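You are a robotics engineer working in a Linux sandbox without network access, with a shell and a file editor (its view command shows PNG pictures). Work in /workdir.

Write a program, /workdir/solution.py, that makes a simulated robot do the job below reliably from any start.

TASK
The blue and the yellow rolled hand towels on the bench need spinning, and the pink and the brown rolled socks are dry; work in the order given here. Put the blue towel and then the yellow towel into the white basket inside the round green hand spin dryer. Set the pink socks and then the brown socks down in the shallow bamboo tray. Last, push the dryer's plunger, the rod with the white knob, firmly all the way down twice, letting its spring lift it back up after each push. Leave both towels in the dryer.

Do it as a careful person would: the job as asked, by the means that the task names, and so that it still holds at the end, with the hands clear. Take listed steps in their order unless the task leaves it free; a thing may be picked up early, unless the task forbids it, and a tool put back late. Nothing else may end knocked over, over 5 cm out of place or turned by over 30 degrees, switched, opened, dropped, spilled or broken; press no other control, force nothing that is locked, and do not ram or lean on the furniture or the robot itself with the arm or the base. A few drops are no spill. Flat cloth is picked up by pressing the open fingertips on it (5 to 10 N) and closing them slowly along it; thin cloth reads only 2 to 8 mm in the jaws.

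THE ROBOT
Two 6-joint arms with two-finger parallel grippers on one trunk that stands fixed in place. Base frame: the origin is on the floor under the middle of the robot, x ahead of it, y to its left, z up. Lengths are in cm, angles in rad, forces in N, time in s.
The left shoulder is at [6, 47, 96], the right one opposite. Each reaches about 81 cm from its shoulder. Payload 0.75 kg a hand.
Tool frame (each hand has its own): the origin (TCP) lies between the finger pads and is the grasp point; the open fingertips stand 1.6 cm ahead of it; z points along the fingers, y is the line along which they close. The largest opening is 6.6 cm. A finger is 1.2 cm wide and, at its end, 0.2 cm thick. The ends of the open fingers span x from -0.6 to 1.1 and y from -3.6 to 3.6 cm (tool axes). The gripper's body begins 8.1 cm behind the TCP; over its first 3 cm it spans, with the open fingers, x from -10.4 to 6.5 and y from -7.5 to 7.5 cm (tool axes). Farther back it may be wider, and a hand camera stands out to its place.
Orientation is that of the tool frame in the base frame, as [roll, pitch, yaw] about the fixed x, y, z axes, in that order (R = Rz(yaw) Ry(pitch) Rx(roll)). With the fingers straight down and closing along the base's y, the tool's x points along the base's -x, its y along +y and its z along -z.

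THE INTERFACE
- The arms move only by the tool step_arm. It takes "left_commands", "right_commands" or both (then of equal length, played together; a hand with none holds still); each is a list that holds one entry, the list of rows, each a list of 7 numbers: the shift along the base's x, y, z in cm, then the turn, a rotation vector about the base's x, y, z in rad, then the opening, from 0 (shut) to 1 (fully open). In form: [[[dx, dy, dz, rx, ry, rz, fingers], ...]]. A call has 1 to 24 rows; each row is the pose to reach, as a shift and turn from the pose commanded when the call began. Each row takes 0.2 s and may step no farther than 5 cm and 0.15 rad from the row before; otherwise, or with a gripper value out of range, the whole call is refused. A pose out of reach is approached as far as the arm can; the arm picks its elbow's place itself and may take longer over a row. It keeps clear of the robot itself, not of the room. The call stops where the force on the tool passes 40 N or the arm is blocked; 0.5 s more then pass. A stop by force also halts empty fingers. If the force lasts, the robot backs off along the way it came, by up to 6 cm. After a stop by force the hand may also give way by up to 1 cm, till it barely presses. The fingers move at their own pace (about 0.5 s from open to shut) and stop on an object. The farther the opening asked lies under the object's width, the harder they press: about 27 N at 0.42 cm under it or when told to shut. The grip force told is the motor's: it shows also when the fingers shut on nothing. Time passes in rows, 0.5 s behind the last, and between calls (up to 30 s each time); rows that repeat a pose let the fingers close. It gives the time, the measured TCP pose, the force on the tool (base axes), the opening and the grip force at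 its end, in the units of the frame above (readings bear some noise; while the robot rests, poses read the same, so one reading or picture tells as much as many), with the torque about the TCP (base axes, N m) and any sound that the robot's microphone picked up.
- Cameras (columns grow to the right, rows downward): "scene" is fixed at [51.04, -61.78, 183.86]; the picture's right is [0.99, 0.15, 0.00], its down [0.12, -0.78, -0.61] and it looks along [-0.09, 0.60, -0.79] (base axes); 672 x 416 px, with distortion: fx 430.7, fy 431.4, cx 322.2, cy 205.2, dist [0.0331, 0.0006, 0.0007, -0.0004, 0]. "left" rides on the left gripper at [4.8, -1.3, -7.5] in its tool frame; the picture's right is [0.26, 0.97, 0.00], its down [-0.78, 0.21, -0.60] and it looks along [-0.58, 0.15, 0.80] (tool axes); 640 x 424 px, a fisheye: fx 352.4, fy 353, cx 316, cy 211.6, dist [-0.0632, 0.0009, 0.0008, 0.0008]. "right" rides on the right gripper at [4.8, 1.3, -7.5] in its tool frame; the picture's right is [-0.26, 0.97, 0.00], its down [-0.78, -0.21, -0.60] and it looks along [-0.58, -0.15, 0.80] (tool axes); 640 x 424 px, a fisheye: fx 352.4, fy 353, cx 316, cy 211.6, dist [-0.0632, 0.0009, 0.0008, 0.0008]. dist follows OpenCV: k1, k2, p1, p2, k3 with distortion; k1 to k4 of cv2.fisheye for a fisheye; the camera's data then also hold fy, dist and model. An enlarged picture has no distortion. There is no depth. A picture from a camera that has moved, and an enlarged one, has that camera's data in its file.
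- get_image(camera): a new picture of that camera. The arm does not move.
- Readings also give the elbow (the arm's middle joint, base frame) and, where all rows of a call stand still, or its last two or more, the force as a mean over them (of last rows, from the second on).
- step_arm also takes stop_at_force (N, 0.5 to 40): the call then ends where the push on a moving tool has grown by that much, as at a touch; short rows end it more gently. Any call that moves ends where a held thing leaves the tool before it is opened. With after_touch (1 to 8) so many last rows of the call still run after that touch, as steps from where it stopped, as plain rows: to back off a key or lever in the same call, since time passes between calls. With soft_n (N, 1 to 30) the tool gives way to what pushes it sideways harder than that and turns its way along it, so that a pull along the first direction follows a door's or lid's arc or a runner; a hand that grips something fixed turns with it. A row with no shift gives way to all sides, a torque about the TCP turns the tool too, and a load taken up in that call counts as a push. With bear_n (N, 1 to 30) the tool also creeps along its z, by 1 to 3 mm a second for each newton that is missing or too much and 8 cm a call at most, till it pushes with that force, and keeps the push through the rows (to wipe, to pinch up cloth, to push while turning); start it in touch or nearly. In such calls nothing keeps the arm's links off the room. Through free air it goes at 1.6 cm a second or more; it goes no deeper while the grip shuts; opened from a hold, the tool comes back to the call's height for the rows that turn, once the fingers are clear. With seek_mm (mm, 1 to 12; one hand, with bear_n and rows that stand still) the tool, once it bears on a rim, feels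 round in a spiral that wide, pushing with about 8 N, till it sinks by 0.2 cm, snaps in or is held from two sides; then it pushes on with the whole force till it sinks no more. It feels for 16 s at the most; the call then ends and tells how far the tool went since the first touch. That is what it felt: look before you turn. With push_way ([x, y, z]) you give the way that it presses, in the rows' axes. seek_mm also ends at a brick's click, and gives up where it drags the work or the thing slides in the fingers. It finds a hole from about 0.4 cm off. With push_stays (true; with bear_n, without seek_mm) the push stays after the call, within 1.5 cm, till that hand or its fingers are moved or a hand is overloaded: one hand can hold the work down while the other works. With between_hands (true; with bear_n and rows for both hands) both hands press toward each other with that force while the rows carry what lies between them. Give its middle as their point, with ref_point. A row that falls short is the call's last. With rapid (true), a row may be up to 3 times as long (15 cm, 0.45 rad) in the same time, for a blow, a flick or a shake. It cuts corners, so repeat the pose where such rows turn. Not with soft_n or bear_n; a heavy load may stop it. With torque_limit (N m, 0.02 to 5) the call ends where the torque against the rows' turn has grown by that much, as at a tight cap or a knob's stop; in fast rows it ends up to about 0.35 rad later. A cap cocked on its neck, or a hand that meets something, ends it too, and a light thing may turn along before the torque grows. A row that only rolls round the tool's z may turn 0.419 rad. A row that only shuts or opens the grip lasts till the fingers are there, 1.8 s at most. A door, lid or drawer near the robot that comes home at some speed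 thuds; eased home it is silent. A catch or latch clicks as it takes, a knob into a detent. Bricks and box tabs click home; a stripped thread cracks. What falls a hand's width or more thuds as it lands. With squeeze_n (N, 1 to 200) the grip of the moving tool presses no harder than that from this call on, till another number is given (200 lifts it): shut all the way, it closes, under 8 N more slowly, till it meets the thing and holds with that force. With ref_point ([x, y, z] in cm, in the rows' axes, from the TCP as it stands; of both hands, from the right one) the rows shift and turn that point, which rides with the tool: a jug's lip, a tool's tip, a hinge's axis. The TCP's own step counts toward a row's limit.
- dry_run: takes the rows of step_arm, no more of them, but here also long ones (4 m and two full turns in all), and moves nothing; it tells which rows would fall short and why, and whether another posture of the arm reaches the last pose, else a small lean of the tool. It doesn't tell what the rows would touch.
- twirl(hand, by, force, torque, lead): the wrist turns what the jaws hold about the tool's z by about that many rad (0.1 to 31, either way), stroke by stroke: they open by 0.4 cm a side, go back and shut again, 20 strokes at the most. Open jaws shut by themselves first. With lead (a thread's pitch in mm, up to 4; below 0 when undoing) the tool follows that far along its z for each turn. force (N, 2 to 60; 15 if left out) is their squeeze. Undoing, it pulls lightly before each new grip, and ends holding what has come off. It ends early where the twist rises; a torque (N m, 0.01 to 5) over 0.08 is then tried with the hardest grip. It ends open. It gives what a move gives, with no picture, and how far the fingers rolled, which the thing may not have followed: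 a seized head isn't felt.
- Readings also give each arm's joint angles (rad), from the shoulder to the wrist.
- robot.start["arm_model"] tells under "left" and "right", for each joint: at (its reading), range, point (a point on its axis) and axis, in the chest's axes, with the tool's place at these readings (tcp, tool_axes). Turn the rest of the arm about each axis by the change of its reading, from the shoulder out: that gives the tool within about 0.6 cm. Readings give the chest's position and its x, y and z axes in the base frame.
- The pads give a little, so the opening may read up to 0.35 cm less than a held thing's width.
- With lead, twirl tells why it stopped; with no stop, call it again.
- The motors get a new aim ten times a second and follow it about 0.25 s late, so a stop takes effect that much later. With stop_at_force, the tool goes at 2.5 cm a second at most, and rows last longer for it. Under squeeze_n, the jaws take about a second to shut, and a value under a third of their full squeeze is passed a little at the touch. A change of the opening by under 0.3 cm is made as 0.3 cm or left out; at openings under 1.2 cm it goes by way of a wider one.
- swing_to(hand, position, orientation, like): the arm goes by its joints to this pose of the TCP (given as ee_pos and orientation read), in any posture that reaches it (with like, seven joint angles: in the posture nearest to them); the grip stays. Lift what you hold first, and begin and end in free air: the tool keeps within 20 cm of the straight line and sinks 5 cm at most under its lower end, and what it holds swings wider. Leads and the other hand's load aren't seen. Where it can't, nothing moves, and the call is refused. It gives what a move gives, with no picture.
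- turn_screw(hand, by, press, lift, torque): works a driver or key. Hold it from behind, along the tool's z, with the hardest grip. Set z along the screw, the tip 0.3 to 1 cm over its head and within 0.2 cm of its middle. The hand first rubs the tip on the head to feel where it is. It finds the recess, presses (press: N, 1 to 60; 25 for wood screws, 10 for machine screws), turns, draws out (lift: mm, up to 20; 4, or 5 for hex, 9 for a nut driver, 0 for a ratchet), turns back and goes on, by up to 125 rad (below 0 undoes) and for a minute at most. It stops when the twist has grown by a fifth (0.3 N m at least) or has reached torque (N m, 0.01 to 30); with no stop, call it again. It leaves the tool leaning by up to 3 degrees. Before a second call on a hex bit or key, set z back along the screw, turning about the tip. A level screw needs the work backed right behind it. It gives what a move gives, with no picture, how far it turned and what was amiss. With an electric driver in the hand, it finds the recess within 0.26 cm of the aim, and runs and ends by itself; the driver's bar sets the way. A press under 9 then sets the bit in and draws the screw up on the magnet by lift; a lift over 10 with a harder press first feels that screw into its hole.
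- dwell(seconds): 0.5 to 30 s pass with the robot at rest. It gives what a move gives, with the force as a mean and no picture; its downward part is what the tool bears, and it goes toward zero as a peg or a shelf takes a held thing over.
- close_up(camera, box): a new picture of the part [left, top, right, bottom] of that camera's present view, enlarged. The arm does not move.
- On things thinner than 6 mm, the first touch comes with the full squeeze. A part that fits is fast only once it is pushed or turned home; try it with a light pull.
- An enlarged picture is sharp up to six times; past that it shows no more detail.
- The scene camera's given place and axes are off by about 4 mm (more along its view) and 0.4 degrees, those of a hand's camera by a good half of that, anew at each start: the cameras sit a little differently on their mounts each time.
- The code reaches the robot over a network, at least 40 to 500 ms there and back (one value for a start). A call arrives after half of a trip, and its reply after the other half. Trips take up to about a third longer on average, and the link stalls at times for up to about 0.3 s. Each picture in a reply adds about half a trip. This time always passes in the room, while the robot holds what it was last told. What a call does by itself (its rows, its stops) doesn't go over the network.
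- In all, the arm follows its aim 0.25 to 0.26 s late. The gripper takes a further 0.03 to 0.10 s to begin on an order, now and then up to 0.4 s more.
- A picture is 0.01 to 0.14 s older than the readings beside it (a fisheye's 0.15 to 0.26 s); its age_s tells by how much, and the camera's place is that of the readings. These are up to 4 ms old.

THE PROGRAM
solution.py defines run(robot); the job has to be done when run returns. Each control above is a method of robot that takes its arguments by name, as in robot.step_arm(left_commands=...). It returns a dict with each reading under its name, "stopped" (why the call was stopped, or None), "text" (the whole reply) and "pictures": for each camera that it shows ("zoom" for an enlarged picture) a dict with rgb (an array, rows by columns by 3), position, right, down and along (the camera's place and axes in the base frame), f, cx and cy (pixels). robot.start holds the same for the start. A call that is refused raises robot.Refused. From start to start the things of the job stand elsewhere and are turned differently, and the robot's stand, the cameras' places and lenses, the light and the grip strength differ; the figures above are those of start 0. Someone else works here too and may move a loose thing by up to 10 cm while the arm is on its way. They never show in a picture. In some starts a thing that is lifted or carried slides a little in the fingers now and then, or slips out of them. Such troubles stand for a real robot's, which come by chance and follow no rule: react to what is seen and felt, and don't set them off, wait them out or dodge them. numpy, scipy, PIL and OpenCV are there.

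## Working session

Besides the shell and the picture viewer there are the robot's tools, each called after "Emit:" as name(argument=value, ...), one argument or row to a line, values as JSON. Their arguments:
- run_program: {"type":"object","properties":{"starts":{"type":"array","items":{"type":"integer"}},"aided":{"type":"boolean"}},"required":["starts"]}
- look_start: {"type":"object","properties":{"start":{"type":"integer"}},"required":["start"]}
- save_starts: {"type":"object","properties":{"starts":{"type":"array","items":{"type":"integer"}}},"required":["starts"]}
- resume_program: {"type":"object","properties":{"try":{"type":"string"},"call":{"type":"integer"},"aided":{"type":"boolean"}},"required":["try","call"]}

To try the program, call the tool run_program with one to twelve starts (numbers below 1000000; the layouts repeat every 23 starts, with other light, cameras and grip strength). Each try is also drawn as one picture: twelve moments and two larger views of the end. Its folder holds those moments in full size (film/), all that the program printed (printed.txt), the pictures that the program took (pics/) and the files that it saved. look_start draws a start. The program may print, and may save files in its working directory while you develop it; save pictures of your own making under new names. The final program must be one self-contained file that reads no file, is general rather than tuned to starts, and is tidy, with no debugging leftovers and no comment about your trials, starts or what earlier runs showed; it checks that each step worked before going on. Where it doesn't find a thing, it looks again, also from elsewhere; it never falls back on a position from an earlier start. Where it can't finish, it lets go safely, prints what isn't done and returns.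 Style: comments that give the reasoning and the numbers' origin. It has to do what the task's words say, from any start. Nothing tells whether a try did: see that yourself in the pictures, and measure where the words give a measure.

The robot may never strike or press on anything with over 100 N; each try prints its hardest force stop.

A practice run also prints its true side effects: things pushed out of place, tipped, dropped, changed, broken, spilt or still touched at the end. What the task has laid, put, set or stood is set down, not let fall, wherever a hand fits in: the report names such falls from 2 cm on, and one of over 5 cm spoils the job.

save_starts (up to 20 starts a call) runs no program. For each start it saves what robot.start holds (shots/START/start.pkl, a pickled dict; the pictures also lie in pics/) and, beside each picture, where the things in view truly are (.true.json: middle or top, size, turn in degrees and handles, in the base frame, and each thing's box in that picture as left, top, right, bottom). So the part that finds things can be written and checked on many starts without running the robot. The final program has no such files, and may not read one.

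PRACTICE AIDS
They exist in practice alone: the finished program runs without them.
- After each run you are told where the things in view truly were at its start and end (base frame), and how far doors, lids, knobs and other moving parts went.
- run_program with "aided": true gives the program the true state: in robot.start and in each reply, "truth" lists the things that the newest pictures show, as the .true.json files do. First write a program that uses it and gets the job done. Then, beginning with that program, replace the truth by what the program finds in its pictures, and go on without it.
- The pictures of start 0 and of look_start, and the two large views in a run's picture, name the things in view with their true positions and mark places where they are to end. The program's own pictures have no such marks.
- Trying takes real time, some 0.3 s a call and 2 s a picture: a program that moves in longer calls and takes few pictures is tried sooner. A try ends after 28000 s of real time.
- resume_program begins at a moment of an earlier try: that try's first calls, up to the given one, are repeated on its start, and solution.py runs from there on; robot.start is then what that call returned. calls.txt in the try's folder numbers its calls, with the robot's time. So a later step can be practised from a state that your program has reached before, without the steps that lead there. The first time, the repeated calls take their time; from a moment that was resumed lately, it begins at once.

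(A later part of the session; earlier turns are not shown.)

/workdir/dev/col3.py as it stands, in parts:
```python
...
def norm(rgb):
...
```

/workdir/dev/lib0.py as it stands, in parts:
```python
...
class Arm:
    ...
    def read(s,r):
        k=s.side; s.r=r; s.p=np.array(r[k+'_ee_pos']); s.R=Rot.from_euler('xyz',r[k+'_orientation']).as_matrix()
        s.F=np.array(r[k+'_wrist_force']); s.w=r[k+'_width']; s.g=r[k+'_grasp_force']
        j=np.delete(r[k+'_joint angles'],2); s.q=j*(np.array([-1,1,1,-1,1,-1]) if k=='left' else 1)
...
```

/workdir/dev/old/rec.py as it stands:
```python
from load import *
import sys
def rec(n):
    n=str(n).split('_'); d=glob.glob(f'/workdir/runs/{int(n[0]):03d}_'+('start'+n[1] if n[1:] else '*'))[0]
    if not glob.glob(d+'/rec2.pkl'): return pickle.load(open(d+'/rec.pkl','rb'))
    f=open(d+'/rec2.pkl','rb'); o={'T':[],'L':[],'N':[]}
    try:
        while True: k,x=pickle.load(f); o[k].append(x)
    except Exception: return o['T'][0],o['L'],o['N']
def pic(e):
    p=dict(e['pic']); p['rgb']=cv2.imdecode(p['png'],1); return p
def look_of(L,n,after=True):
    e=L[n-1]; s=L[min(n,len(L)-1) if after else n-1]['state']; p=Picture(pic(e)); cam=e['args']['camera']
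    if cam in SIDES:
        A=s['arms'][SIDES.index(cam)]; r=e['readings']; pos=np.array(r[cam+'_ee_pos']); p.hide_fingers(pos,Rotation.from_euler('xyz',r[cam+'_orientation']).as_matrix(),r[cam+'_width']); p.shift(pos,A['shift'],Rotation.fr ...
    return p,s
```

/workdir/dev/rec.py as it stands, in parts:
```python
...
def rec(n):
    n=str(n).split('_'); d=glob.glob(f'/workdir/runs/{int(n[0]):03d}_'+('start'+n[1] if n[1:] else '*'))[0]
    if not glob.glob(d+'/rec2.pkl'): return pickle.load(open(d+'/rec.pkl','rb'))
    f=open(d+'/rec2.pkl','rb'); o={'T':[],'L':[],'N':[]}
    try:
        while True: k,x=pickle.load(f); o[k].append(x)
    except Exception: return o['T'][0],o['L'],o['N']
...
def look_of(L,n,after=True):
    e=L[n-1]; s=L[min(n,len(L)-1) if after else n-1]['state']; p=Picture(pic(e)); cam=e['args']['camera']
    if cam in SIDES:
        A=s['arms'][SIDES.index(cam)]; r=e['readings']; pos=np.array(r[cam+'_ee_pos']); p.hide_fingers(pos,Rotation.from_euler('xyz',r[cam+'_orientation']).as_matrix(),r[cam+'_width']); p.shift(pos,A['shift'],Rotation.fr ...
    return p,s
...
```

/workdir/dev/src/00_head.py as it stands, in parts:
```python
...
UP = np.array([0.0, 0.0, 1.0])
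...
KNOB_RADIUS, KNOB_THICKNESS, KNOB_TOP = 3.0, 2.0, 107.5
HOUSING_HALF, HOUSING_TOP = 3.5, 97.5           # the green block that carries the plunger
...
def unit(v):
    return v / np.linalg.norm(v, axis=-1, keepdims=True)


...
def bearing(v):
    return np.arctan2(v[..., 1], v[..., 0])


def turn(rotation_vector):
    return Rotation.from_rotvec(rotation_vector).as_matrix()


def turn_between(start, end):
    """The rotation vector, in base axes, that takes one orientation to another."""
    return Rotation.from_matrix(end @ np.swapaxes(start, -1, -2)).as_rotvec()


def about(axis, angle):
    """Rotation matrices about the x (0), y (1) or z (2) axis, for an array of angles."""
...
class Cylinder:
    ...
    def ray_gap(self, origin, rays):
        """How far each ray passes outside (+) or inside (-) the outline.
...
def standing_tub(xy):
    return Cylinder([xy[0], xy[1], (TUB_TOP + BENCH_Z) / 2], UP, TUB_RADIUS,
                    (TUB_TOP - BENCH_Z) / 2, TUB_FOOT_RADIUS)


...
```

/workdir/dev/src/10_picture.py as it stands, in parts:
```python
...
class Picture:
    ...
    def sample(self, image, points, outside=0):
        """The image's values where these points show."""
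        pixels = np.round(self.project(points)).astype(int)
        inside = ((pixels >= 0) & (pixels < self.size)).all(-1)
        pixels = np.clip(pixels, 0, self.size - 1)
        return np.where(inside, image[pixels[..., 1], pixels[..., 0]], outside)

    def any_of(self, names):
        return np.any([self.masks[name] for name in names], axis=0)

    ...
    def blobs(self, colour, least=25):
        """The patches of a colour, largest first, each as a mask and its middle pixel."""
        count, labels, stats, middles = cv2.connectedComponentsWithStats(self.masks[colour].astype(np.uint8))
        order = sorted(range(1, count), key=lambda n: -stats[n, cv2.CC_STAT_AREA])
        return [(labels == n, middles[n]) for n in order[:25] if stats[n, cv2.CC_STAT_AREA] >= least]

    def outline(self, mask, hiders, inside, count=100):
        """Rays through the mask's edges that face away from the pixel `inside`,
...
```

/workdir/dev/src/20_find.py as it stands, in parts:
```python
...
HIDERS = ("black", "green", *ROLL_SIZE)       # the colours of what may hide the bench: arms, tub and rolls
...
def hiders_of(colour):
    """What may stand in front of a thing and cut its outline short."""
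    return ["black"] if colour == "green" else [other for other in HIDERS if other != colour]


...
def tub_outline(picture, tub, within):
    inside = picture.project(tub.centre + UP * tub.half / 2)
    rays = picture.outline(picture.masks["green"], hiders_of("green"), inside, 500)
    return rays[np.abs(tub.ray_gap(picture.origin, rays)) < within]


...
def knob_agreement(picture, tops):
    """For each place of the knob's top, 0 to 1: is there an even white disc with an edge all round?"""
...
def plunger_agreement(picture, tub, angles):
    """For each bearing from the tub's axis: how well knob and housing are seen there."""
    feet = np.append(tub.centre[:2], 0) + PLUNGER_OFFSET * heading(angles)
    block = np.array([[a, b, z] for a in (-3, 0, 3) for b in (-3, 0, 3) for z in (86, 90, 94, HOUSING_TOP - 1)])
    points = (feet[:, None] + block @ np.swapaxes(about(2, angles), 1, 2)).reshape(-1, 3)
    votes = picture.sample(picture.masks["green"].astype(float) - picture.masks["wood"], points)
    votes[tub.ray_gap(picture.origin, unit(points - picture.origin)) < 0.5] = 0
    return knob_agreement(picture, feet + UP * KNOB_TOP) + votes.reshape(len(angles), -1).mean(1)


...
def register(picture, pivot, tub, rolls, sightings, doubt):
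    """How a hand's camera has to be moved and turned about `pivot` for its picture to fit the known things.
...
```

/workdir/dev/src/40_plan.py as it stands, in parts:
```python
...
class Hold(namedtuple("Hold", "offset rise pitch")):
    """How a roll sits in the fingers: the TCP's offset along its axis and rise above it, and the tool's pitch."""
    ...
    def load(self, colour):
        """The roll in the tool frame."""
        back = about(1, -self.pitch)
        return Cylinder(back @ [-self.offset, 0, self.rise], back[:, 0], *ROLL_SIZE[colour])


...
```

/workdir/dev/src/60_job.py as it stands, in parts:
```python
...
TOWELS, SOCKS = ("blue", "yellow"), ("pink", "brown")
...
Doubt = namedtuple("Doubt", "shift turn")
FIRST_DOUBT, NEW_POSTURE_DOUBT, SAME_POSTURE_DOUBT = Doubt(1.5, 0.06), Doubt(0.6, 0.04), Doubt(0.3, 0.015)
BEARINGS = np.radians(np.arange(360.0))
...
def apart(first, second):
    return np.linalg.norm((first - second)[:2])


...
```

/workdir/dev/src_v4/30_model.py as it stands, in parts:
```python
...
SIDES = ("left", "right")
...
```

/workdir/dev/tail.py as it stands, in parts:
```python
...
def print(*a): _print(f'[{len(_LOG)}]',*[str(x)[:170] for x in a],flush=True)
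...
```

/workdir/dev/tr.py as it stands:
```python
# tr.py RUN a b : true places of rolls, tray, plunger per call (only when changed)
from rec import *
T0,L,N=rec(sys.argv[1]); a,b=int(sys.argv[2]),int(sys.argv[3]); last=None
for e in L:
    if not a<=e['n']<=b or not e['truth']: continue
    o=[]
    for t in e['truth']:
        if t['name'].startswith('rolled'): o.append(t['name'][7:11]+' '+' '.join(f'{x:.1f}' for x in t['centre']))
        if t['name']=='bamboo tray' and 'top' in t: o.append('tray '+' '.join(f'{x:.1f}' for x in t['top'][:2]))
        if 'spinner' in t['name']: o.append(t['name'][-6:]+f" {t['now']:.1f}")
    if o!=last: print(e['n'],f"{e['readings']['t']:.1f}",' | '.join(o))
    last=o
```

View /workdir/dev/a.png

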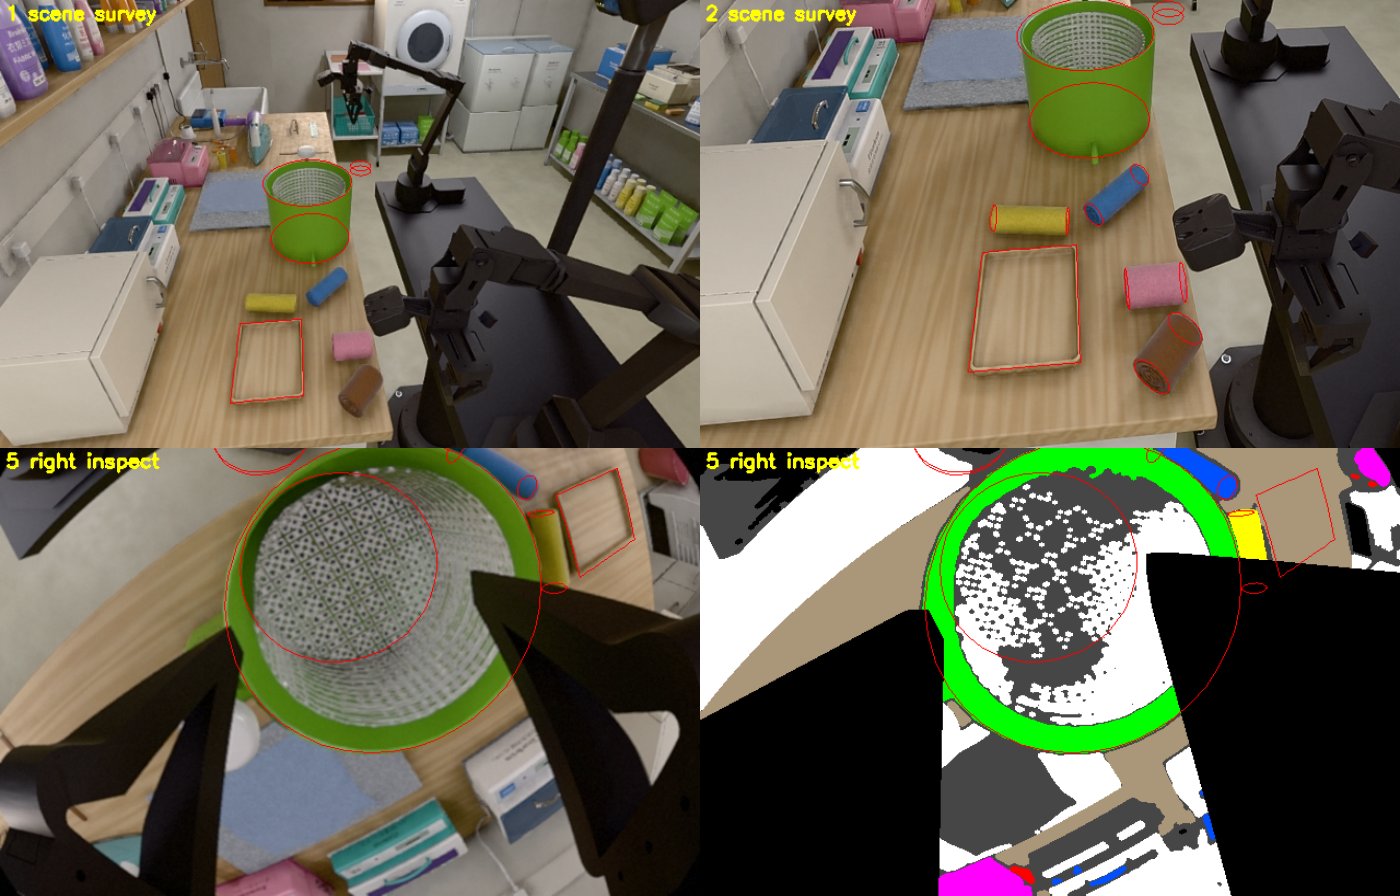

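```bash
cd /workdir/dev; cat load.py | head -40; python3 - <<'E'
def sub(f,a,b):
    s=open(f).read(); assert s.count(a)==1,(f,a,s.count(a)); open(f,'w').write(s.replace(a,b))
sub('src/20_find.py','''    """For each bearing from the tub's axis: how well knob and housing are seen there."""
''','''    """For each bearing from the tub's axis, -2 to 2: how well knob and housing are seen there.

    The housing's points speak for it where they are green, against it where they show something else,
    and not at all where they are hidden. The knob counts less, since other things are white too.
    """
''')
sub('src/20_find.py','''    block = np.array([[a, b, z] for a in (-3, 0, 3) for b in (-3, 0, 3) for z in (86, 90, 94, HOUSING_TOP - 1)])
    points = (feet[:, None] + block @ np.swapaxes(about(2, angles), 1, 2)).reshape(-1, 3)
    votes = picture.sample(picture.masks["green"].astype(float) - picture.masks["wood"], points)
    votes[tub.ray_gap(picture.origin, unit(points - picture.origin)) < 0.5] = 0
    return knob_agreement(picture, feet + UP * KNOB_TOP) + votes.reshape(len(angles), -1).mean(1)
''','''    block = np.array([[a, b, z] for a in (-2, 0, 2) for b in (-2.5, 0, 2.5) for z in (87, 90, 93, HOUSING_TOP - 1.5)])
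    points = (feet[:, None] + block @ np.swapaxes(about(2, angles), 1, 2)).reshape(-1, 3)
    votes = picture.sample(picture.masks["green"] - 2.0 * ~picture.any_of(HIDERS), points)
    # Knob and rod hide the housing from above, and the tub does so from the far side.
    knobs = np.repeat(feet + UP * KNOB_TOP, len(block), axis=0) - picture.origin
    rays = unit(points - picture.origin)
    votes[(tub.ray_gap(picture.origin, rays) < 0.8) | (np.linalg.norm(np.cross(knobs, rays), axis=1) < KNOB_RADIUS + 1)] = 0
    return knob_agreement(picture, feet + UP * KNOB_TOP) ** 2 + votes.reshape(len(angles), -1).mean(1)
''')
E
cat > t32.py <<'E'
from rec import *
import os
def tb(T):
    k=[t for t in T if t['name']=='spinner plunger'][0]; b=[t for t in T if t['name']=='hand spinner basket'][0]
    g=lambda t:np.array(t.get('centre',t.get('middle')))
    return np.degrees(bearing(g(k)-g(b)))%360
def show(v,t):
    e=(v.argmax()-t+180)%360-180; d=np.abs((np.arange(360)-v.argmax()+180)%360-180)
    return f'{e:.0f}/{v.max():.1f}/{v.max()-v[d>25].max():.1f}'
out={}
ds=[d for d in sorted(glob.glob('/workdir/runs/0*')) if int(d.split('/')[-1][:3])>=13 and os.path.exists(d+'/rec2.pkl')]
for d in ds[int(sys.argv[1])::2]:
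    name=d.split('/')[-1]; run=f"{int(name[:3])}_{name.split('start')[1]}"; T0,L,N=rec(run)
    try: t=tb(T0)
    except Exception as e:
        t=[tb(e['truth']) for e in L if e['truth'] and {'spinner plunger','hand spinner basket'}<={x['name'] for x in e['truth']}][0]
    V=np.zeros(360); o=run+' '; k=0; rows=[]
    for e in L:
        if 'pic' in e and (('survey' in e['stack']) or 'inspect' in e['stack']):
            p,s=look_of(L,e['n'])
            if s['tub'] is None: continue
            v=plunger_agreement(p,standing_tub(s['tub']),BEARINGS); V+=v; k+=1; rows.append((e['args']['camera'],v))
            if k<=5: o+=f" {e['args']['camera'][0]}:{show(V,t)}"
    print(o,'| end',show(V,t),flush=True); out[run]=(t,rows)
pickle.dump(out,open(f'o_pl{sys.argv[1]}.pkl','wb'))
E
(python3 t32.py 0 > o2.txt 2>&1 &); python3 t32.py 1 > o3.txt 2>&1; sleep 15; cat o2.txt o3.txt
```

```text
import glob,pickle,json,numpy as np,cv2
src=''.join(open(f).read() for f in sorted(glob.glob('/workdir/dev/src/*.py')))
exec(compile(src,'src','exec'))
np.set_printoptions(precision=2,suppress=True,linewidth=200)
COL=dict(green=(0,255,0),blue=(255,80,0),pink=(255,0,255),yellow=(0,255,255),brown=(0,0,255),white=(255,255,255),black=(0,0,0),wood=(120,150,170))
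def maskimg(p):
    o=np.full(p.rgb.shape,70,np.uint8)
    for k in ['wood','white','black','green','blue','pink','yellow','brown']: o[p.masks[k]]=COL[k]
    return o
def mont(ims,cols,w=None):
    if w: ims=[cv2.resize(i,(w,int(w*.64)),interpolation=cv2.INTER_AREA) for i in ims]
    ims=list(ims)
    while len(ims)%cols: ims.append(np.zeros_like(ims[0]))
    return np.vstack([np.hstack(ims[i:i+cols]) for i in range(0,len(ims),cols)])
def start(i): return pickle.load(open(f'/workdir/shots/{i}/start.pkl','rb'))
_T=None
def truth(i):
    T=[]
    for j in (i%23,i%23+23):
        for c in ('scene','left','right'):
            try: t=json.load(open(f'/workdir/shots/{j}/pics/000_{c}.true.json'))['things']
            except: continue
            if sum(x['name'].startswith('rolled') for x in t)==4 and not T: T=t
    tw=[t for t in T if t['name']=='rolled hand towel']; so=[t for t in T if t['name']=='rolled sock pair']
    o={k:lying_roll(k,t['centre'],np.radians(t['yaw']+90)) for k,t in zip(['blue','yellow','pink','brown'],tw+so)}
    d=[t for t in T if t['name']=='hand spin dryer'][0]; k=np.array([t for t in T if t['name']=='spinner plunger'][0]['centre'])
    o['tub']=standing_tub(np.array(d['centre'])-1.3*heading(np.radians(d['yaw']))); o['knob']=raised_knob(k)
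    o['tray']=np.array([t for t in T if t['name']=='bamboo tray'][0]['top'])
    return o
13_0  s:1/1.5/1.5 s:1/3.0/3.0 r:-1/4.3/4.3 r:-1/4.3/4.3 l:-1/4.3/4.3 | end -1/4.3/6.1
13_11  s:0/0.5/0.4 s:0/1.1/1.0 l:0/1.1/1.0 l:0/1.2/1.0 l:0/1.2/1.0 | end 0/2.4/2.3
13_16  s:2/0.6/0.6 s:2/1.1/1.0 r:1/2.5/2.4 r:1/2.5/2.5 r:1/2.5/2.7 | end 2/3.3/3.5
14_21  s:-4/1.2/1.2 s:-4/2.3/2.3 l:-4/2.5/2.5 l:-3/3.1/3.1 l:-3/4.0/4.0 | end -3/4.0/4.0
14_24  s:0/0.9/0.9 s:0/1.9/1.9 r:0/3.0/2.9 r:0/3.6/3.4 l:0/3.6/3.4 | end 0/3.7/3.7
14_26  s:3/0.4/0.3 s:3/0.4/0.3 l:3/0.4/0.3 r:1/0.9/0.7 r:1/1.0/0.8 | end 1/1.7/1.5
14_30  s:1/0.3/0.1 s:-1/0.6/0.4 r:0/1.0/0.7 r:0/1.0/0.7 l:0/1.0/0.7 | end 0/1.0/0.9
14_35  s:1/0.6/0.6 s:1/1.4/1.3 r:1/1.4/1.1 r:1/1.4/1.1 l:1/1.4/1.1 | end 1/1.4/1.4
15_50  s:1/1.0/1.0 s:1/1.9/1.9 s:1/2.9/2.9 r:2/3.0/2.9 r:2/3.2/3.2 | end 2/3.2/3.2
15_53  s:0/1.6/1.5 s:1/3.2/3.1 r:0/3.7/3.6 r:0/3.9/3.8 l:0/3.9/3.9 | end 0/4.6/4.6
15_60  s:1/1.1/1.1 s:1/2.2/2.2 r:1/2.2/2.2 r:1/2.5/2.5 r:1/3.3/2.8 | end 1/3.3/2.8
15_64  s:2/0.6/0.3 s:2/0.6/0.3 r:1/1.5/1.3 r:1/2.0/1.9 l:1/2.0/1.9 | end 1/2.0/1.8
15_66  s:-1/0.6/0.6 s:0/1.4/1.3 r:0/2.0/1.9 r:0/2.5/2.5 l:0/2.5/2.9 | end -1/5.8/8.3
16_71  s:1/1.5/1.3 s:2/3.1/2.7 r:2/3.1/2.8 r:2/3.1/2.8 l:2/3.1/3.0 | end 2/3.1/3.0
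16_73  s:1/0.8/0.8 s:0/1.4/1.4 r:-1/2.3/2.3 r:-1/3.2/3.1 l:-1/3.2/3.1 | end -1/3.8/4.0
16_75  s:0/0.7/0.6 s:0/1.2/1.1 r:0/1.8/1.6 r:0/1.8/1.6 l:0/1.8/1.6 | end 0/1.9/2.0
16_77  s:1/1.1/1.1 s:1/2.3/2.2 s:1/3.4/3.3 r:1/3.4/3.4 r:1/4.0/4.0 | end 0/4.7/4.7
16_89  s:-1/0.9/0.8 s:-1/1.7/1.6 r:-1/2.0/1.9 r:-1/2.0/2.0 l:-1/2.0/2.3 | end -1/2.1/2.3
13_10  s:-2/0.6/0.6 s:-2/1.2/1.1 r:-2/2.0/2.0 r:-2/2.2/2.1 l:-2/2.7/2.6 | end -2/2.7/2.6
13_13  s:0/1.6/1.6 s:0/3.1/3.1 l:0/3.1/3.1 r:-1/3.1/3.1 r:0/3.8/3.8 | end 0/4.1/4.1
13_17  s:-2/1.5/1.5 s:-1/3.0/2.9 l:-1/3.0/2.9 r:-2/4.4/4.4 l:-2/4.4/4.5 | end -2/5.1/6.0
14_22  s:2/0.6/0.4 s:2/1.2/1.0 l:2/1.2/1.0 r:0/1.9/1.7 r:0/2.4/2.2 | end 0/2.4/2.2
14_25  s:35/0.2/0.0 s:35/0.2/0.0 r:-2/1.5/1.4 r:-1/2.0/1.8 l:-1/2.0/1.8 | end -1/2.0/1.8
14_29  s:1/0.9/0.9 s:1/1.9/1.9 r:1/1.9/1.9 r:1/2.3/2.3 l:1/2.3/2.3 | end 0/2.9/2.9
14_32  s:1/1.6/1.6 s:1/3.3/3.3 r:1/3.6/3.6 r:1/3.6/3.6 r:-1/4.4/4.4 | end -1/4.4/4.4
15_35  s:1/0.6/0.6 s:1/1.3/1.3 r:1/1.3/1.0 r:1/1.6/1.4 l:1/1.6/1.4 | end 1/1.6/1.6
15_51  s:0/0.4/0.4 s:-1/0.8/0.8 r:2/1.6/1.4 r:0/2.1/1.9 r:1/2.8/2.7 | end 1/3.0/2.8
15_54  s:0/0.5/0.4 s:0/0.5/0.4 r:0/0.5/0.4 r:0/1.3/1.2 l:0/1.3/1.2 | end 0/1.3/1.2
15_61  s:3/0.4/0.3 s:3/0.4/0.3 r:0/1.4/1.2 r:1/1.4/1.2 r:1/1.4/1.2 | end 1/1.4/1.2
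15_65  s:0/1.6/1.6 s:0/3.4/3.3 l:0/3.4/3.4 r:0/3.7/3.7 r:0/4.2/4.2 | end 0/4.2/4.2
16_70  s:0/1.7/1.7 s:1/3.5/3.5 r:0/4.7/4.7 r:0/5.6/5.6 l:0/5.6/5.6 | end 0/5.6/5.6
16_72  s:-0/0.6/0.4 s:-0/0.6/0.4 l:-0/0.6/0.4 r:-0/1.6/1.3 r:-0/1.6/1.3 | end -0/2.4/2.0
16_74  s:1/1.6/1.6 s:1/3.2/3.2 r:2/4.1/4.1 r:2/4.1/4.1 r:2/4.7/4.7 | end 2/4.8/4.8
16_76  s:-3/0.1/0.1 s:-3/0.1/0.1 r:2/0.2/0.2 r:2/0.3/0.3 l:2/0.3/0.3 | end 2/0.3/0.3
16_78  s:1/1.8/1.7 s:1/3.6/3.4 r:1/4.2/4.0 r:1/4.8/4.6 r:0/5.2/5.0 | end 0/5.2/5.0
```

```bash
cd /workdir/dev; cat > t33.py <<'E'
from rec import *
import os
ds=[d for d in sorted(glob.glob('/workdir/runs/0*')) if int(d.split('/')[-1][:3])>=int(sys.argv[1]) and os.path.exists(d+'/rec2.pkl')]
for d in ds:
    name=d.split('/')[-1]; run=f"{int(name[:3])}_{name.split('start')[1]}"; T0,L,N=rec(run); o=run+' '; k=0
    for i,e in enumerate(L):
        if e['stack'][-1]=='press_down':
            sd='left' if 'left_commands' in e['args'] else 'right'; r=e['readings']
            if L[i-1]['stack'][-1]!='press_down':
                k+=1
                if k==2: break
                f=L[i-1]['readings'][sd+'_wrist_force']; o+=f"{sd[0]} e{r[sd+'_joint angles'][3]:.2f} free {f[0]:.0f},{f[2]:.0f} |"
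            f=r[sd+'_wrist_force']; o+=f" {109.1-r[sd+'_ee_pos'][2]:.1f}:{f[2]:.0f}/{np.linalg.norm(f):.0f}" if not e['stopped'] else ' STOP'
    print(o)
E
python3 t33.py 13; cat > t34.py <<'E'
from rec import *
T0,L,N=rec(sys.argv[1]); last=None
for e in L:
    t=[t for t in e['truth'] or [] if t['name']=='hand spin dryer']
    if t:
        c=(tuple(np.round(t[0]['centre'],1)),t[0].get('yaw'))
        if c!=last: print(e['n'],e['stack'],c); last=c
E
python3 t34.py 16_72;python3 t34.py 16_78; grep -h "Stop\|stop" /workdir/runs/016_start73/calls.txt | head
```

```text
13_0 r e1.22 free 28,13 | 4.1:22/30 5.8:26/28 6.7:28/30 6.7:34/35
13_10 r e1.20 free 22,11 | 3.1:21/26 5.1:25/27 6.0:28/28 6.4:29/29 6.7:29/29 6.7:34/35
13_11 r e1.37 free 19,10 | 4.3:21/28 5.9:26/28 6.5:26/27 6.6:34/35
13_13 r e1.50 free 17,10 | 4.8:27/31 6.3:32/34 6.8:33/35 STOP
13_16 r e1.20 free 25,12 | 4.2:25/30 6.5:31/32 7.1:31/32 7.3:36/37 STOP
13_17 r e1.29 free 23,10 | 4.5:21/26 6.0:24/26 6.6:24/27 6.7:31/33
14_21 l e1.48 free 12,10 | 4.7:17/22 5.5:19/22 6.3:20/22 6.5:26/28
14_22 r e1.39 free 22,9 | 5.4:18/26 6.1:20/23 6.8:21/23 6.9:27/29
14_24 r e1.40 free 24,10 | 5.6:18/24 6.3:20/23 6.9:19/22 7.1:24/27 7.1:29/31
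14_25 r e1.75 free 15,8 | 5.8:18/21 6.7:20/21 6.9:28/28 6.9:35/36
14_26 r e1.41 free 20,10 | 4.3:27/30 5.1:28/30 6.0:32/33 6.5:32/34 6.7:37/39 STOP
14_29 r e1.75 free 16,9 | 5.4:20/23 6.3:22/24 6.6:23/24 6.8:29/30 6.8:40/40
14_30 r e1.55 free 19,10 | 4.6:28/31 5.4:30/32 6.2:32/32 6.6:34/35 6.9:39/40 STOP
14_32 r e1.75 free 17,10 | 5.6:21/23 6.5:22/24 6.9:24/26 6.9:33/34
14_35 r e1.71 free 16,10 | 4.9:23/25 5.8:24/26 6.2:25/26 6.7:26/27 7.0:28/28 STOP
15_35 r e1.71 free 15,9 | 5.1:23/25 6.0:25/26 6.4:25/25 6.8:28/28 7.0:34/35
15_50 r e1.74 free 16,9 | 5.2:24/26 6.1:26/26 6.5:27/27 6.8:33/34 STOP
15_51 r e1.51 free 21,10 | 4.7:24/28 5.6:25/29 6.0:26/28 6.3:27/29 6.7:28/30 6.9:36/38
15_53 r e1.51 free 20,11 | 5.3:22/29 6.1:23/26 6.7:24/26 6.9:31/34 6.9:39/41
15_54 r e1.74 free 16,9 | 5.3:26/27 6.1:28/29 6.7:28/29 7.0:36/38 STOP
15_60 r e1.51 free 12,9 | 5.8:21/26 6.3:22/26 6.5:23/26 6.8:24/26 7.0:31/33 7.0:38/39
15_61 r e1.73 free 15,8 | 5.3:18/20 6.1:19/20 6.4:20/21 6.8:20/21 6.9:31/32
15_64 r e1.44 free 21,11 | 5.0:22/25 5.7:23/25 6.3:24/26 6.8:25/27 7.0:31/34 7.0:36/37
15_65 r e1.47 free 22,10 | 5.1:22/27 5.8:22/26 6.4:23/26 6.8:24/27 6.9:33/35
15_66 
16_70 r e1.38 free 22,10 | 5.0:19/27 5.7:20/26 6.3:21/24 6.7:21/24 7.0:23/26 7.0:27/30
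16_71 r e1.72 free 15,7 | 5.1:23/26 5.9:26/27 6.4:27/28 6.8:28/28 6.9:36/37 STOP
16_72 r e1.43 free 20,9 | 4.4:24/29 5.2:25/28 6.1:27/29 6.6:29/31 6.7:35/36 STOP
16_73 r e1.74 free 16,10 | 4.7:29/30 5.6:31/32 6.3:33/33 6.7:35/35 STOP
16_74 r e1.48 free 18,9 | 5.1:22/29 5.9:23/27 6.4:24/27 6.7:24/27 7.0:32/34 STOP
16_75 r e1.76 free 17,8 | 4.9:24/26 5.8:27/28 6.5:28/29 6.8:31/32 STOP
16_76 
16_77 r e1.67 free -14,-8 | 6.0:20/21 6.4:21/21 6.8:22/22 7.1:26/27 7.1:36/36
16_78 r e1.78 free 16,9 | 5.0:27/29 6.0:28/30 6.4:29/30 6.8:32/32 STOP
16_89 r e1.40 free 20,10 | 5.2:19/27 5.9:20/25 6.3:20/25 6.7:21/25 7.0:25/28 7.0:29/33
1 ['_run_module_as_main', '_run_code', 'survey', 'pictures', 'scene_picture'] ((np.float64(47.5), np.float64(-21.4), np.float64(95.0)), -86.0)
39 ['_run_code', 'deliver', 'put_down', 'lay_down', 'move_to'] ((np.float64(47.2), np.float64(-21.0), np.float64(95.0)), -85.0)
40 ['_run_code', 'deliver', 'put_down', 'travel_to', 'travel'] ((np.float64(47.2), np.float64(-20.9), np.float64(95.0)), -85.0)
148 ['_run_module_as_main', '_run_code', 'pump', 'settle_at', 'move_to'] ((np.float64(47.3), np.float64(-20.9), np.float64(95.0)), -85.0)
1 ['_run_module_as_main', '_run_code', 'survey', 'pictures', 'scene_picture'] ((np.float64(40.5), np.float64(-31.3), np.float64(95.0)), -90.0)
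97 ['_run_module_as_main', '_run_code', 'pump', 'settle_at', 'move_to'] ((np.float64(40.6), np.float64(-31.3), np.float64(95.0)), -90.0)
```

```bash
cd /workdir/dev; python3 - <<'E'
from rec import *
for run in ('16_73','16_78','16_72'):
    T0,L,N=rec(run)
    for e in L:
        if e['stopped']: print(run,e['n'],e['stopped'],[k for k in e['readings'] if 'left' not in k and 'right' not in k])
E
sed -n 112,116p /workdir/runs/016_start73/calls.txt | cut -c1-400; python3 r.py 16_72 30 42 | cut -c1-200; ls /workdir/runs/016_start73
```

```text
16_73 114 stopped in row 1 (right hand): the force on the tool passed its limit at 40 N (the readings are from after the stop); the commanded pose is now the measured one ['stopped', 't', 'chest position', 'chest axes', 'stops so far']
16_73 125 stopped in row 1 (right hand): the force on the tool passed its limit at 40 N (the readings are from after the stop); the commanded pose is now the measured one ['stopped', 't', 'chest position', 'chest axes', 'stops so far']
16_78 96 stopped in row 1 (right hand): the force on the tool passed its limit at 40 N (the readings are from after the stop); the commanded pose is now the measured one ['stopped', 't', 'chest position', 'chest axes', 'stops so far']
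16_78 106 stopped in row 1 (right hand): the force on the tool passed its limit at 40 N (the readings are from after the stop); the commanded pose is now the measured one ['stopped', 't', 'chest position', 'chest axes', 'stops so far']
16_72 134 stopped in row 1 (right hand): the force on the tool passed its limit at 40 N (the readings are from after the stop); the commanded pose is now the measured one ['stopped', 't', 'chest position', 'chest axes', 'stops so far']
16_72 147 stopped in row 1 (right hand): the force on the tool passed its limit at 40 N (the readings are from after the stop); the commanded pose is now the measured one ['stopped', 't', 'chest position', 'chest axes', 'stops so far']
112 212.6 s step_arm
113 213.3 s step_arm
114 214.4 s step_arm
115 216.8 s step_arm
116 217.9 s step_arm
30 69s deliver/pick/move_to rx6 at 40.7 2.3 94.5 w1.3 F 13 20 -1
31 74s travel/travel_to/travel rx13 at 49.6 -20.6 109.4 w1.3 F -16 -8 -11
32 74s put_down/glance/scene_picture
33 74s put_down/look/hand_picture r shift 0.0 -0.1 0.0 twist 3.3 5.6 -0.3
34 80s lay_down/travel_to/travel rx10 at 49.6 -20.8 96.8 w1.3 F 16 10 0
35 82s lay_down/settle_at/move_to rx5 at 50.1 -20.9 93.5 w1.3 F 3 -2 11
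36 83s lay_down/settle_at/move_to rx2 at 49.9 -20.9 93.3 w1.3 F 4 -6 13
37 84s lay_down/settle_at/move_to rx1 at 49.9 -20.9 93.4 w1.3 F 14 -4 20
38 84s put_down/lay_down/set_fingers rx1 at 49.8 -21.0 93.4 w5.2 F 4 -10 15
39 86s put_down/lay_down/move_to rx4 at 49.0 -20.5 95.2 w5.2 F 5 -6 -7
40 90s put_down/travel_to/travel rx7 at 49.1 -20.0 110.0 w5.2 F -0 2 -8
41 92s travel/travel_to/travel rx7 at 44.7 -22.8 114.6 w6.6 F -12 -13 -12
42 92s inspect/look/hand_picture r shift 0.2 -1.5 0.0 twist -0.8 -2.5 0.5 bl(50.5 -21.8) unsure=
calls.txt
film
film.png
pics
printed.txt
rec2.pkl
solution.py
```

```bash
cd /workdir/dev; python3 r.py 16_72 1 33 | grep "shift" | cut -c1-200; python3 v.py 16_72 2 640 33 33m 32 42; python3 tr.py 16_72 33 40
```

```text
5 8s inspect/look/hand_picture l shift -0.8 0.7 0.0 twist -2.5 2.3 -1.0 bl(41.0 13.4) ye(60.6 8.9) pi(47.9 25.6) br(42.9 38.3)
7 14s look_again/look/hand_picture l shift -0.9 0.5 0.0 twist -2.4 2.3 -0.4 bl(41.1 13.6) ye(60.5 8.9) pi(48.0 25.5)
9 16s look_again/look/hand_picture l shift -1.0 0.4 0.0 twist -2.0 2.2 -0.3 bl(41.1 13.7) ye(60.6 8.9) pi(48.0 25.7)
15 30s put_down/look/hand_picture l shift -0.9 0.5 0.0 twist -2.3 2.3 -0.4
23 49s inspect/look/hand_picture r shift 0.9 -1.0 0.0 twist -2.7 0.5 -0.6 bl(43.0 7.0)
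25 58s look_again/look/hand_picture r shift 0.5 -0.8 0.0 twist 0.4 -2.0 0.6 bl(44.1 5.1)
27 61s look_again/look/hand_picture r shift 0.5 -0.7 0.0 twist 0.8 -1.8 0.9 bl(44.8 5.4)
33 74s put_down/look/hand_picture r shift 0.0 -0.1 0.0 twist 3.3 5.6 -0.3
33 74.1 hand 49.4 -19.6 109.0 | hand 61.4 9.6 87.1 | sock 48.6 26.3 87.7 | tray 62.0 35.0 | sock 43.4 39.4 87.7 | lunger -0.0 | basket -0.0
34 79.7 hand 49.6 -20.0 96.7 | hand 61.4 9.6 87.1 | sock 48.6 26.3 87.7 | tray 62.0 35.0 | sock 43.4 39.4 87.7 | lunger -0.0 | basket -0.0
35 81.5 hand 50.2 -20.0 93.5 | hand 61.4 9.6 87.1 | sock 48.6 26.3 87.7 | tray 62.0 35.0 | sock 43.4 39.4 87.7 | lunger -0.0 | basket -6.6
36 82.6 hand 50.0 -20.1 93.3 | hand 61.4 9.6 87.1 | sock 48.6 26.3 87.7 | tray 62.0 35.0 | sock 43.4 39.4 87.7 | lunger -0.0 | basket -6.4
37 83.5 hand 50.0 -20.1 93.3 | hand 61.4 9.6 87.1 | sock 48.6 26.3 87.7 | tray 62.0 35.0 | sock 43.4 39.4 87.7 | lunger -0.0 | basket -6.2
38 84.5 hand 51.0 -21.2 92.1 | hand 61.4 9.6 87.1 | sock 48.6 26.3 87.7 | tray 62.0 35.0 | sock 43.4 39.4 87.7 | lunger -0.0 | basket -6.0
39 86.0 hand 50.9 -20.5 92.1 | hand 61.4 9.6 87.1 | sock 48.6 26.3 87.7 | tray 62.0 35.0 | sock 43.4 39.4 87.7 | lunger -0.0 | basket -2.2
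40 89.9 hand 50.9 -20.5 92.1 | hand 61.4 9.6 87.1 | sock 48.6 26.3 87.7 | tray 62.0 35.0 | sock 43.4 39.4 87.7 | lunger -0.0 | basket -2.5
```

View /workdir/dev/a.png

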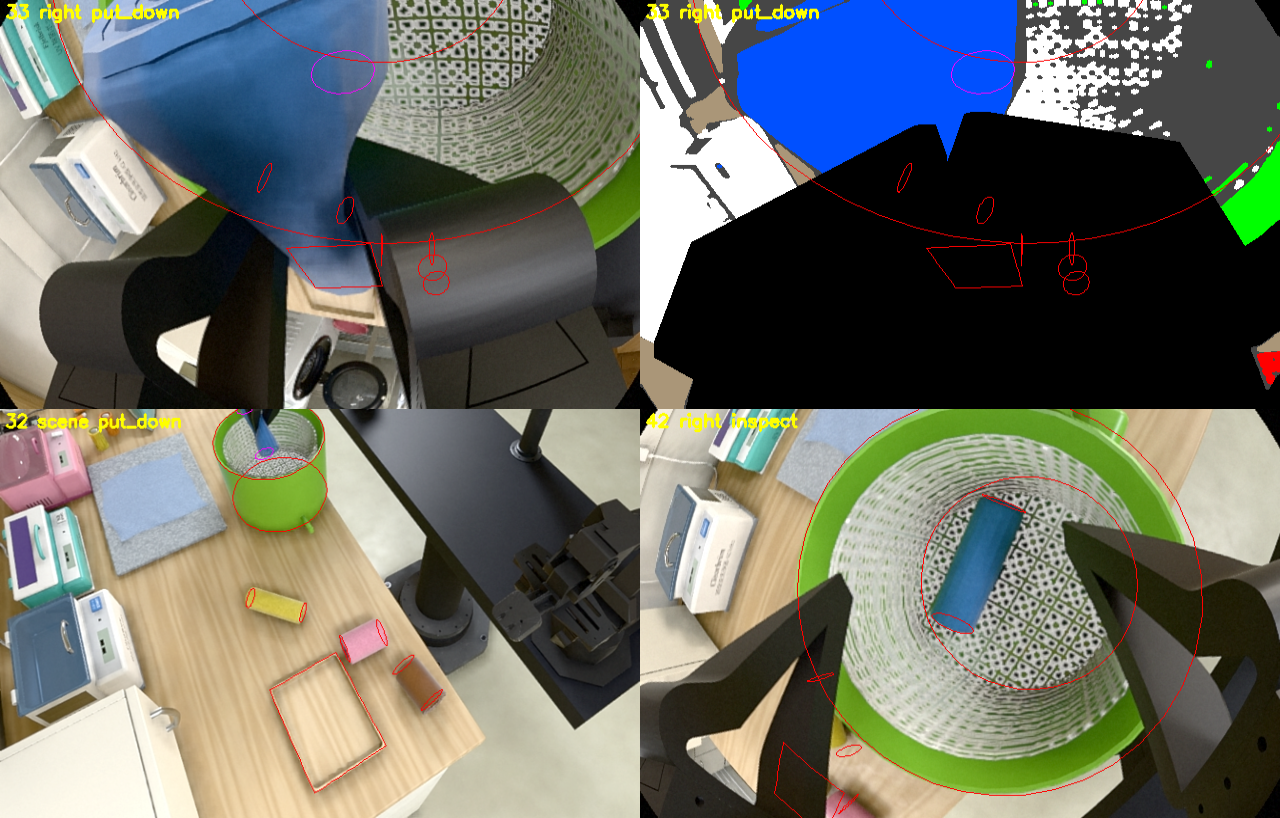

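```bash
cd /workdir/dev; cat > t35.py <<'E'
# held looks over the tub: prior, posterior (recomputed with the present src) against the next empty look
from rec import *
import os
ds=[d for d in sorted(glob.glob('/workdir/runs/0*')) if int(d.split('/')[-1][:3])>=int(sys.argv[1]) and os.path.exists(d+'/rec2.pkl')]
out=[]
for d in ds[int(sys.argv[2])::2]:
    name=d.split('/')[-1]; run=f"{int(name[:3])}_{name.split('start')[1]}"; T0,L,N=rec(run)
    for i,e in enumerate(L):
        if e['stack'][-3:]==['put_down','look','hand_picture']:
            sd=e['args']['camera']; k=SIDES.index(sd); A=e['state']['arms'][k]; s=e['state']
            if A['colour'] not in TOWELS or apart(A['pose'][0],s['tub'])>12: continue
            nx=[j for j in range(i+1,min(i+14,len(L)-1)) if L[j]['stack'][-3:]==['inspect','look','hand_picture'] and L[j]['args']['camera']==sd]
            if not nx: continue
            R=L[nx[0]+1]['state']['arms'][k]; p,_=look_of(L,e['n'],False); tub=standing_tub(s['tub'])
            off,tw,_=register(p,A['pose'][0],tub,{},{},NEW_POSTURE_DOUBT); nr=len(tub_outline(p,tub,2.6))
            def err(sh,T): return np.linalg.norm((sh-R['shift'])[:2]),np.degrees(np.linalg.norm(turn_between(T,R['twist'])))
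            a,b=err(A['shift'],A['twist']),err(A['shift']+off,turn(tw)@A['twist'])
            out.append((*a,*b,nr))
            if b[1]>4 or b[0]>1.2 or a[0]>1.2 or a[1]>4: print(run,e['n'],'rays',nr,'prior %.1f %.1f post %.1f %.1f'%(*a,*b))
out=np.array(out); print(len(out),'rms',np.sqrt((out**2).mean(0)).round(2),'max',out.max(0).round(1))
E
(python3 t35.py 13 0 > o2.txt 2>&1 &); python3 t35.py 13 1 > o3.txt 2>&1; sleep 8; cat o2.txt o3.txt
```

```text
13_0 15 rays 143 prior 1.1 1.5 post 1.5 0.6
13_0 93 rays 89 prior 0.9 4.1 post 0.4 3.7
13_11 15 rays 75 prior 0.4 2.0 post 0.8 5.4
13_11 53 rays 59 prior 0.2 4.6 post 1.0 3.9
13_16 15 rays 78 prior 1.2 4.1 post 1.1 4.1
13_16 57 rays 26 prior 0.6 5.5 post 0.5 4.1
14_21 18 rays 255 prior 1.6 2.6 post 1.3 1.2
14_26 33 rays 165 prior 0.3 1.4 post 1.2 4.3
16_71 16 rays 161 prior 0.4 1.8 post 2.0 3.8
35 rms [  0.6    2.38   0.77   2.53 138.07] max [  1.6   5.5   2.    5.4 255. ]
13_17 47 rays 65 prior 0.8 5.1 post 0.0 7.3
13_17 93 rays 254 prior 2.2 5.2 post 1.4 4.9
15_61 43 rays 81 prior 0.4 2.5 post 1.3 4.5
16_72 33 rays 24 prior 0.8 1.3 post 1.4 9.1
16_74 51 rays 192 prior 0.8 3.2 post 0.7 5.6
34 rms [  0.6    2.06   0.61   3.08 148.07] max [  2.2   5.2   1.4   9.1 254. ]
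```

```bash
cd /workdir/dev; python3 - <<'E'
def sub(f,a,b):
    s=open(f).read(); assert s.count(a)==1,(f,a,s.count(a)); open(f,'w').write(s.replace(a,b))
sub('src/20_find.py','''    rays = picture.outline(picture.masks["green"], hiders_of("green"), inside, 500)
''','''    # Green also shows in specks through the basket's holes.
    patches = sum((mask for mask, _ in picture.blobs("green", 300)), np.zeros_like(picture.masks["green"]))
    rays = picture.outline(patches, hiders_of("green"), inside, 500)
''')
E
cat > t35.py <<'E'
# held looks over the tub: prior, posterior (recomputed with the present src) against the next empty look and the truth
from rec import *
import os
ds=[d for d in sorted(glob.glob('/workdir/runs/0*')) if int(d.split('/')[-1][:3])>=int(sys.argv[1]) and os.path.exists(d+'/rec2.pkl')]
out=[]
for d in ds[int(sys.argv[2])::2]:
    name=d.split('/')[-1]; run=f"{int(name[:3])}_{name.split('start')[1]}"; T0,L,N=rec(run)
    for i,e in enumerate(L):
        if e['stack'][-3:]==['put_down','look','hand_picture']:
            sd=e['args']['camera']; k=SIDES.index(sd); A=e['state']['arms'][k]; s=e['state']
            if A['colour'] not in TOWELS or apart(A['pose'][0],s['tub'])>12: continue
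            nx=[j for j in range(i+1,min(i+14,len(L)-1)) if L[j]['stack'][-3:]==['inspect','look','hand_picture'] and L[j]['args']['camera']==sd]
            if not nx: continue
            R=L[nx[0]+1]['state']['arms'][k]; p,_=look_of(L,e['n'],False); tub=standing_tub(s['tub']); nr=len(tub_outline(p,tub,2.6))
            tr=(e['truth'] or [])+(L[i-1]['truth'] or []); tw_=[t for t in tr if t['name']=='rolled hand towel' and t['centre'][2]>100]; bk=[t for t in tr if t['name']=='hand spinner basket']
            def err(sh,T):
                ax=T@A['twist'].T@A['pose'][1]; c=A['pose'][0]+sh-A['shift']+ax@Hold(*A['hold']).load(A['colour']).centre
                lat=((np.array(tw_[0]['centre'])-bk[0]['centre']-(c-tub.centre))*[1,1,0])@ax[:,1] if tw_ and bk else 0
                return np.linalg.norm((sh-R['shift'])[:2]),np.degrees(np.linalg.norm(turn_between(T,R['twist']))),lat
            row=list(err(A['shift'],A['twist']))
            for D in (NEW_POSTURE_DOUBT,Doubt(0.6,0.02),Doubt(0.5,0.01)):
                off,tw,_=register(p,A['pose'][0],tub,{},{},D); row+=err(A['shift']+off,turn(tw)@A['twist'])
            out.append((*row,nr))
            if row[4]>4.5 or row[3]>1.2 or abs(row[5])>1: print(run,e['n'],'rays',nr,np.round(row,1))
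out=np.array(out); print(len(out),'rms',np.sqrt((out**2).mean(0)).round(2),'max',np.abs(out).max(0).round(1))
E
(python3 t35.py 13 0 > o2.txt 2>&1 &); python3 t35.py 13 1 > o3.txt 2>&1; sleep 8; cat o2.txt o3.txt
```

```text
13_0 15 rays 143 [ 1.1  1.5 -0.4  1.5  0.6 -0.   1.5  0.8 -0.   1.6  1.2 -0.1]
13_11 15 rays 150 [0.4 2.  0.5 0.8 5.4 0.7 1.4 4.2 0.6 1.1 2.1 1.2]
13_16 57 rays 16 [0.6 5.5 0.8 0.6 5.5 0.8 0.6 5.5 0.8 0.6 5.5 0.8]
14_21 18 rays 255 [ 1.6  2.6 -0.4  1.3  1.2  0.2  1.3  1.3  0.1  1.3  2.3 -0.3]
14_21 53 rays 126 [ 0.5  2.7 -0.5  1.2  3.5 -1.2  1.2  2.1 -0.8  1.2  2.3 -0.8]
14_26 33 rays 165 [ 0.3  1.4 -0.5  1.2  4.3 -1.3  0.3  1.2 -0.4  0.2  1.3 -0.3]
16_71 16 rays 161 [ 0.4  1.8  0.4  2.   3.8 -1.1  1.3  1.8 -0.5  1.3  1.8 -0.5]
35 rms [  0.6    2.38   0.52   0.78   2.59   0.56   0.79   2.26   0.48   0.82   2.23   0.52 146.57] max [  1.6   5.5   1.5   2.    5.5   1.3   1.5   5.5   0.9   1.6   5.5   1.2 256. ]
13_13 33 rays 152 [0.3 1.8 0.4 1.  0.6 1.  0.9 1.  1.  0.9 1.4 1. ]
13_17 47 rays 21 [0.8 5.1 1.5 1.1 5.7 1.3 1.4 5.5 0.9 1.8 5.3 0.6]
13_17 93 rays 254 [2.2 5.2 1.4 1.4 4.9 0.7 0.6 4.3 0.2 0.9 4.6 0.1]
15_61 43 rays 81 [ 0.4  2.5 -0.5  1.3  4.5  1.   1.6  3.7  1.   0.9  2.6  0.5]
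16_72 33 rays 0 [0.8 1.3 1.2 0.8 1.3 1.2 0.8 1.3 1.2 0.8 1.3 1.2]
16_72 73 rays 122 [ 0.4  1.5 -1.   0.4  1.7 -1.2  0.4  1.6 -1.1  0.5  1.6 -1.1]
16_74 51 rays 192 [ 0.8  3.2 -0.1  0.7  5.6  0.7  0.3  4.2  0.5  0.3  3.4  0.3]
34 rms [  0.6    2.06   0.61   0.61   2.56   0.57   0.66   2.14   0.57   0.72   2.01   0.57 150.8 ] max [  2.2   5.2   1.5   1.4   5.7   1.3   1.6   5.5   1.2   1.8   5.3   1.2 273. ]
```

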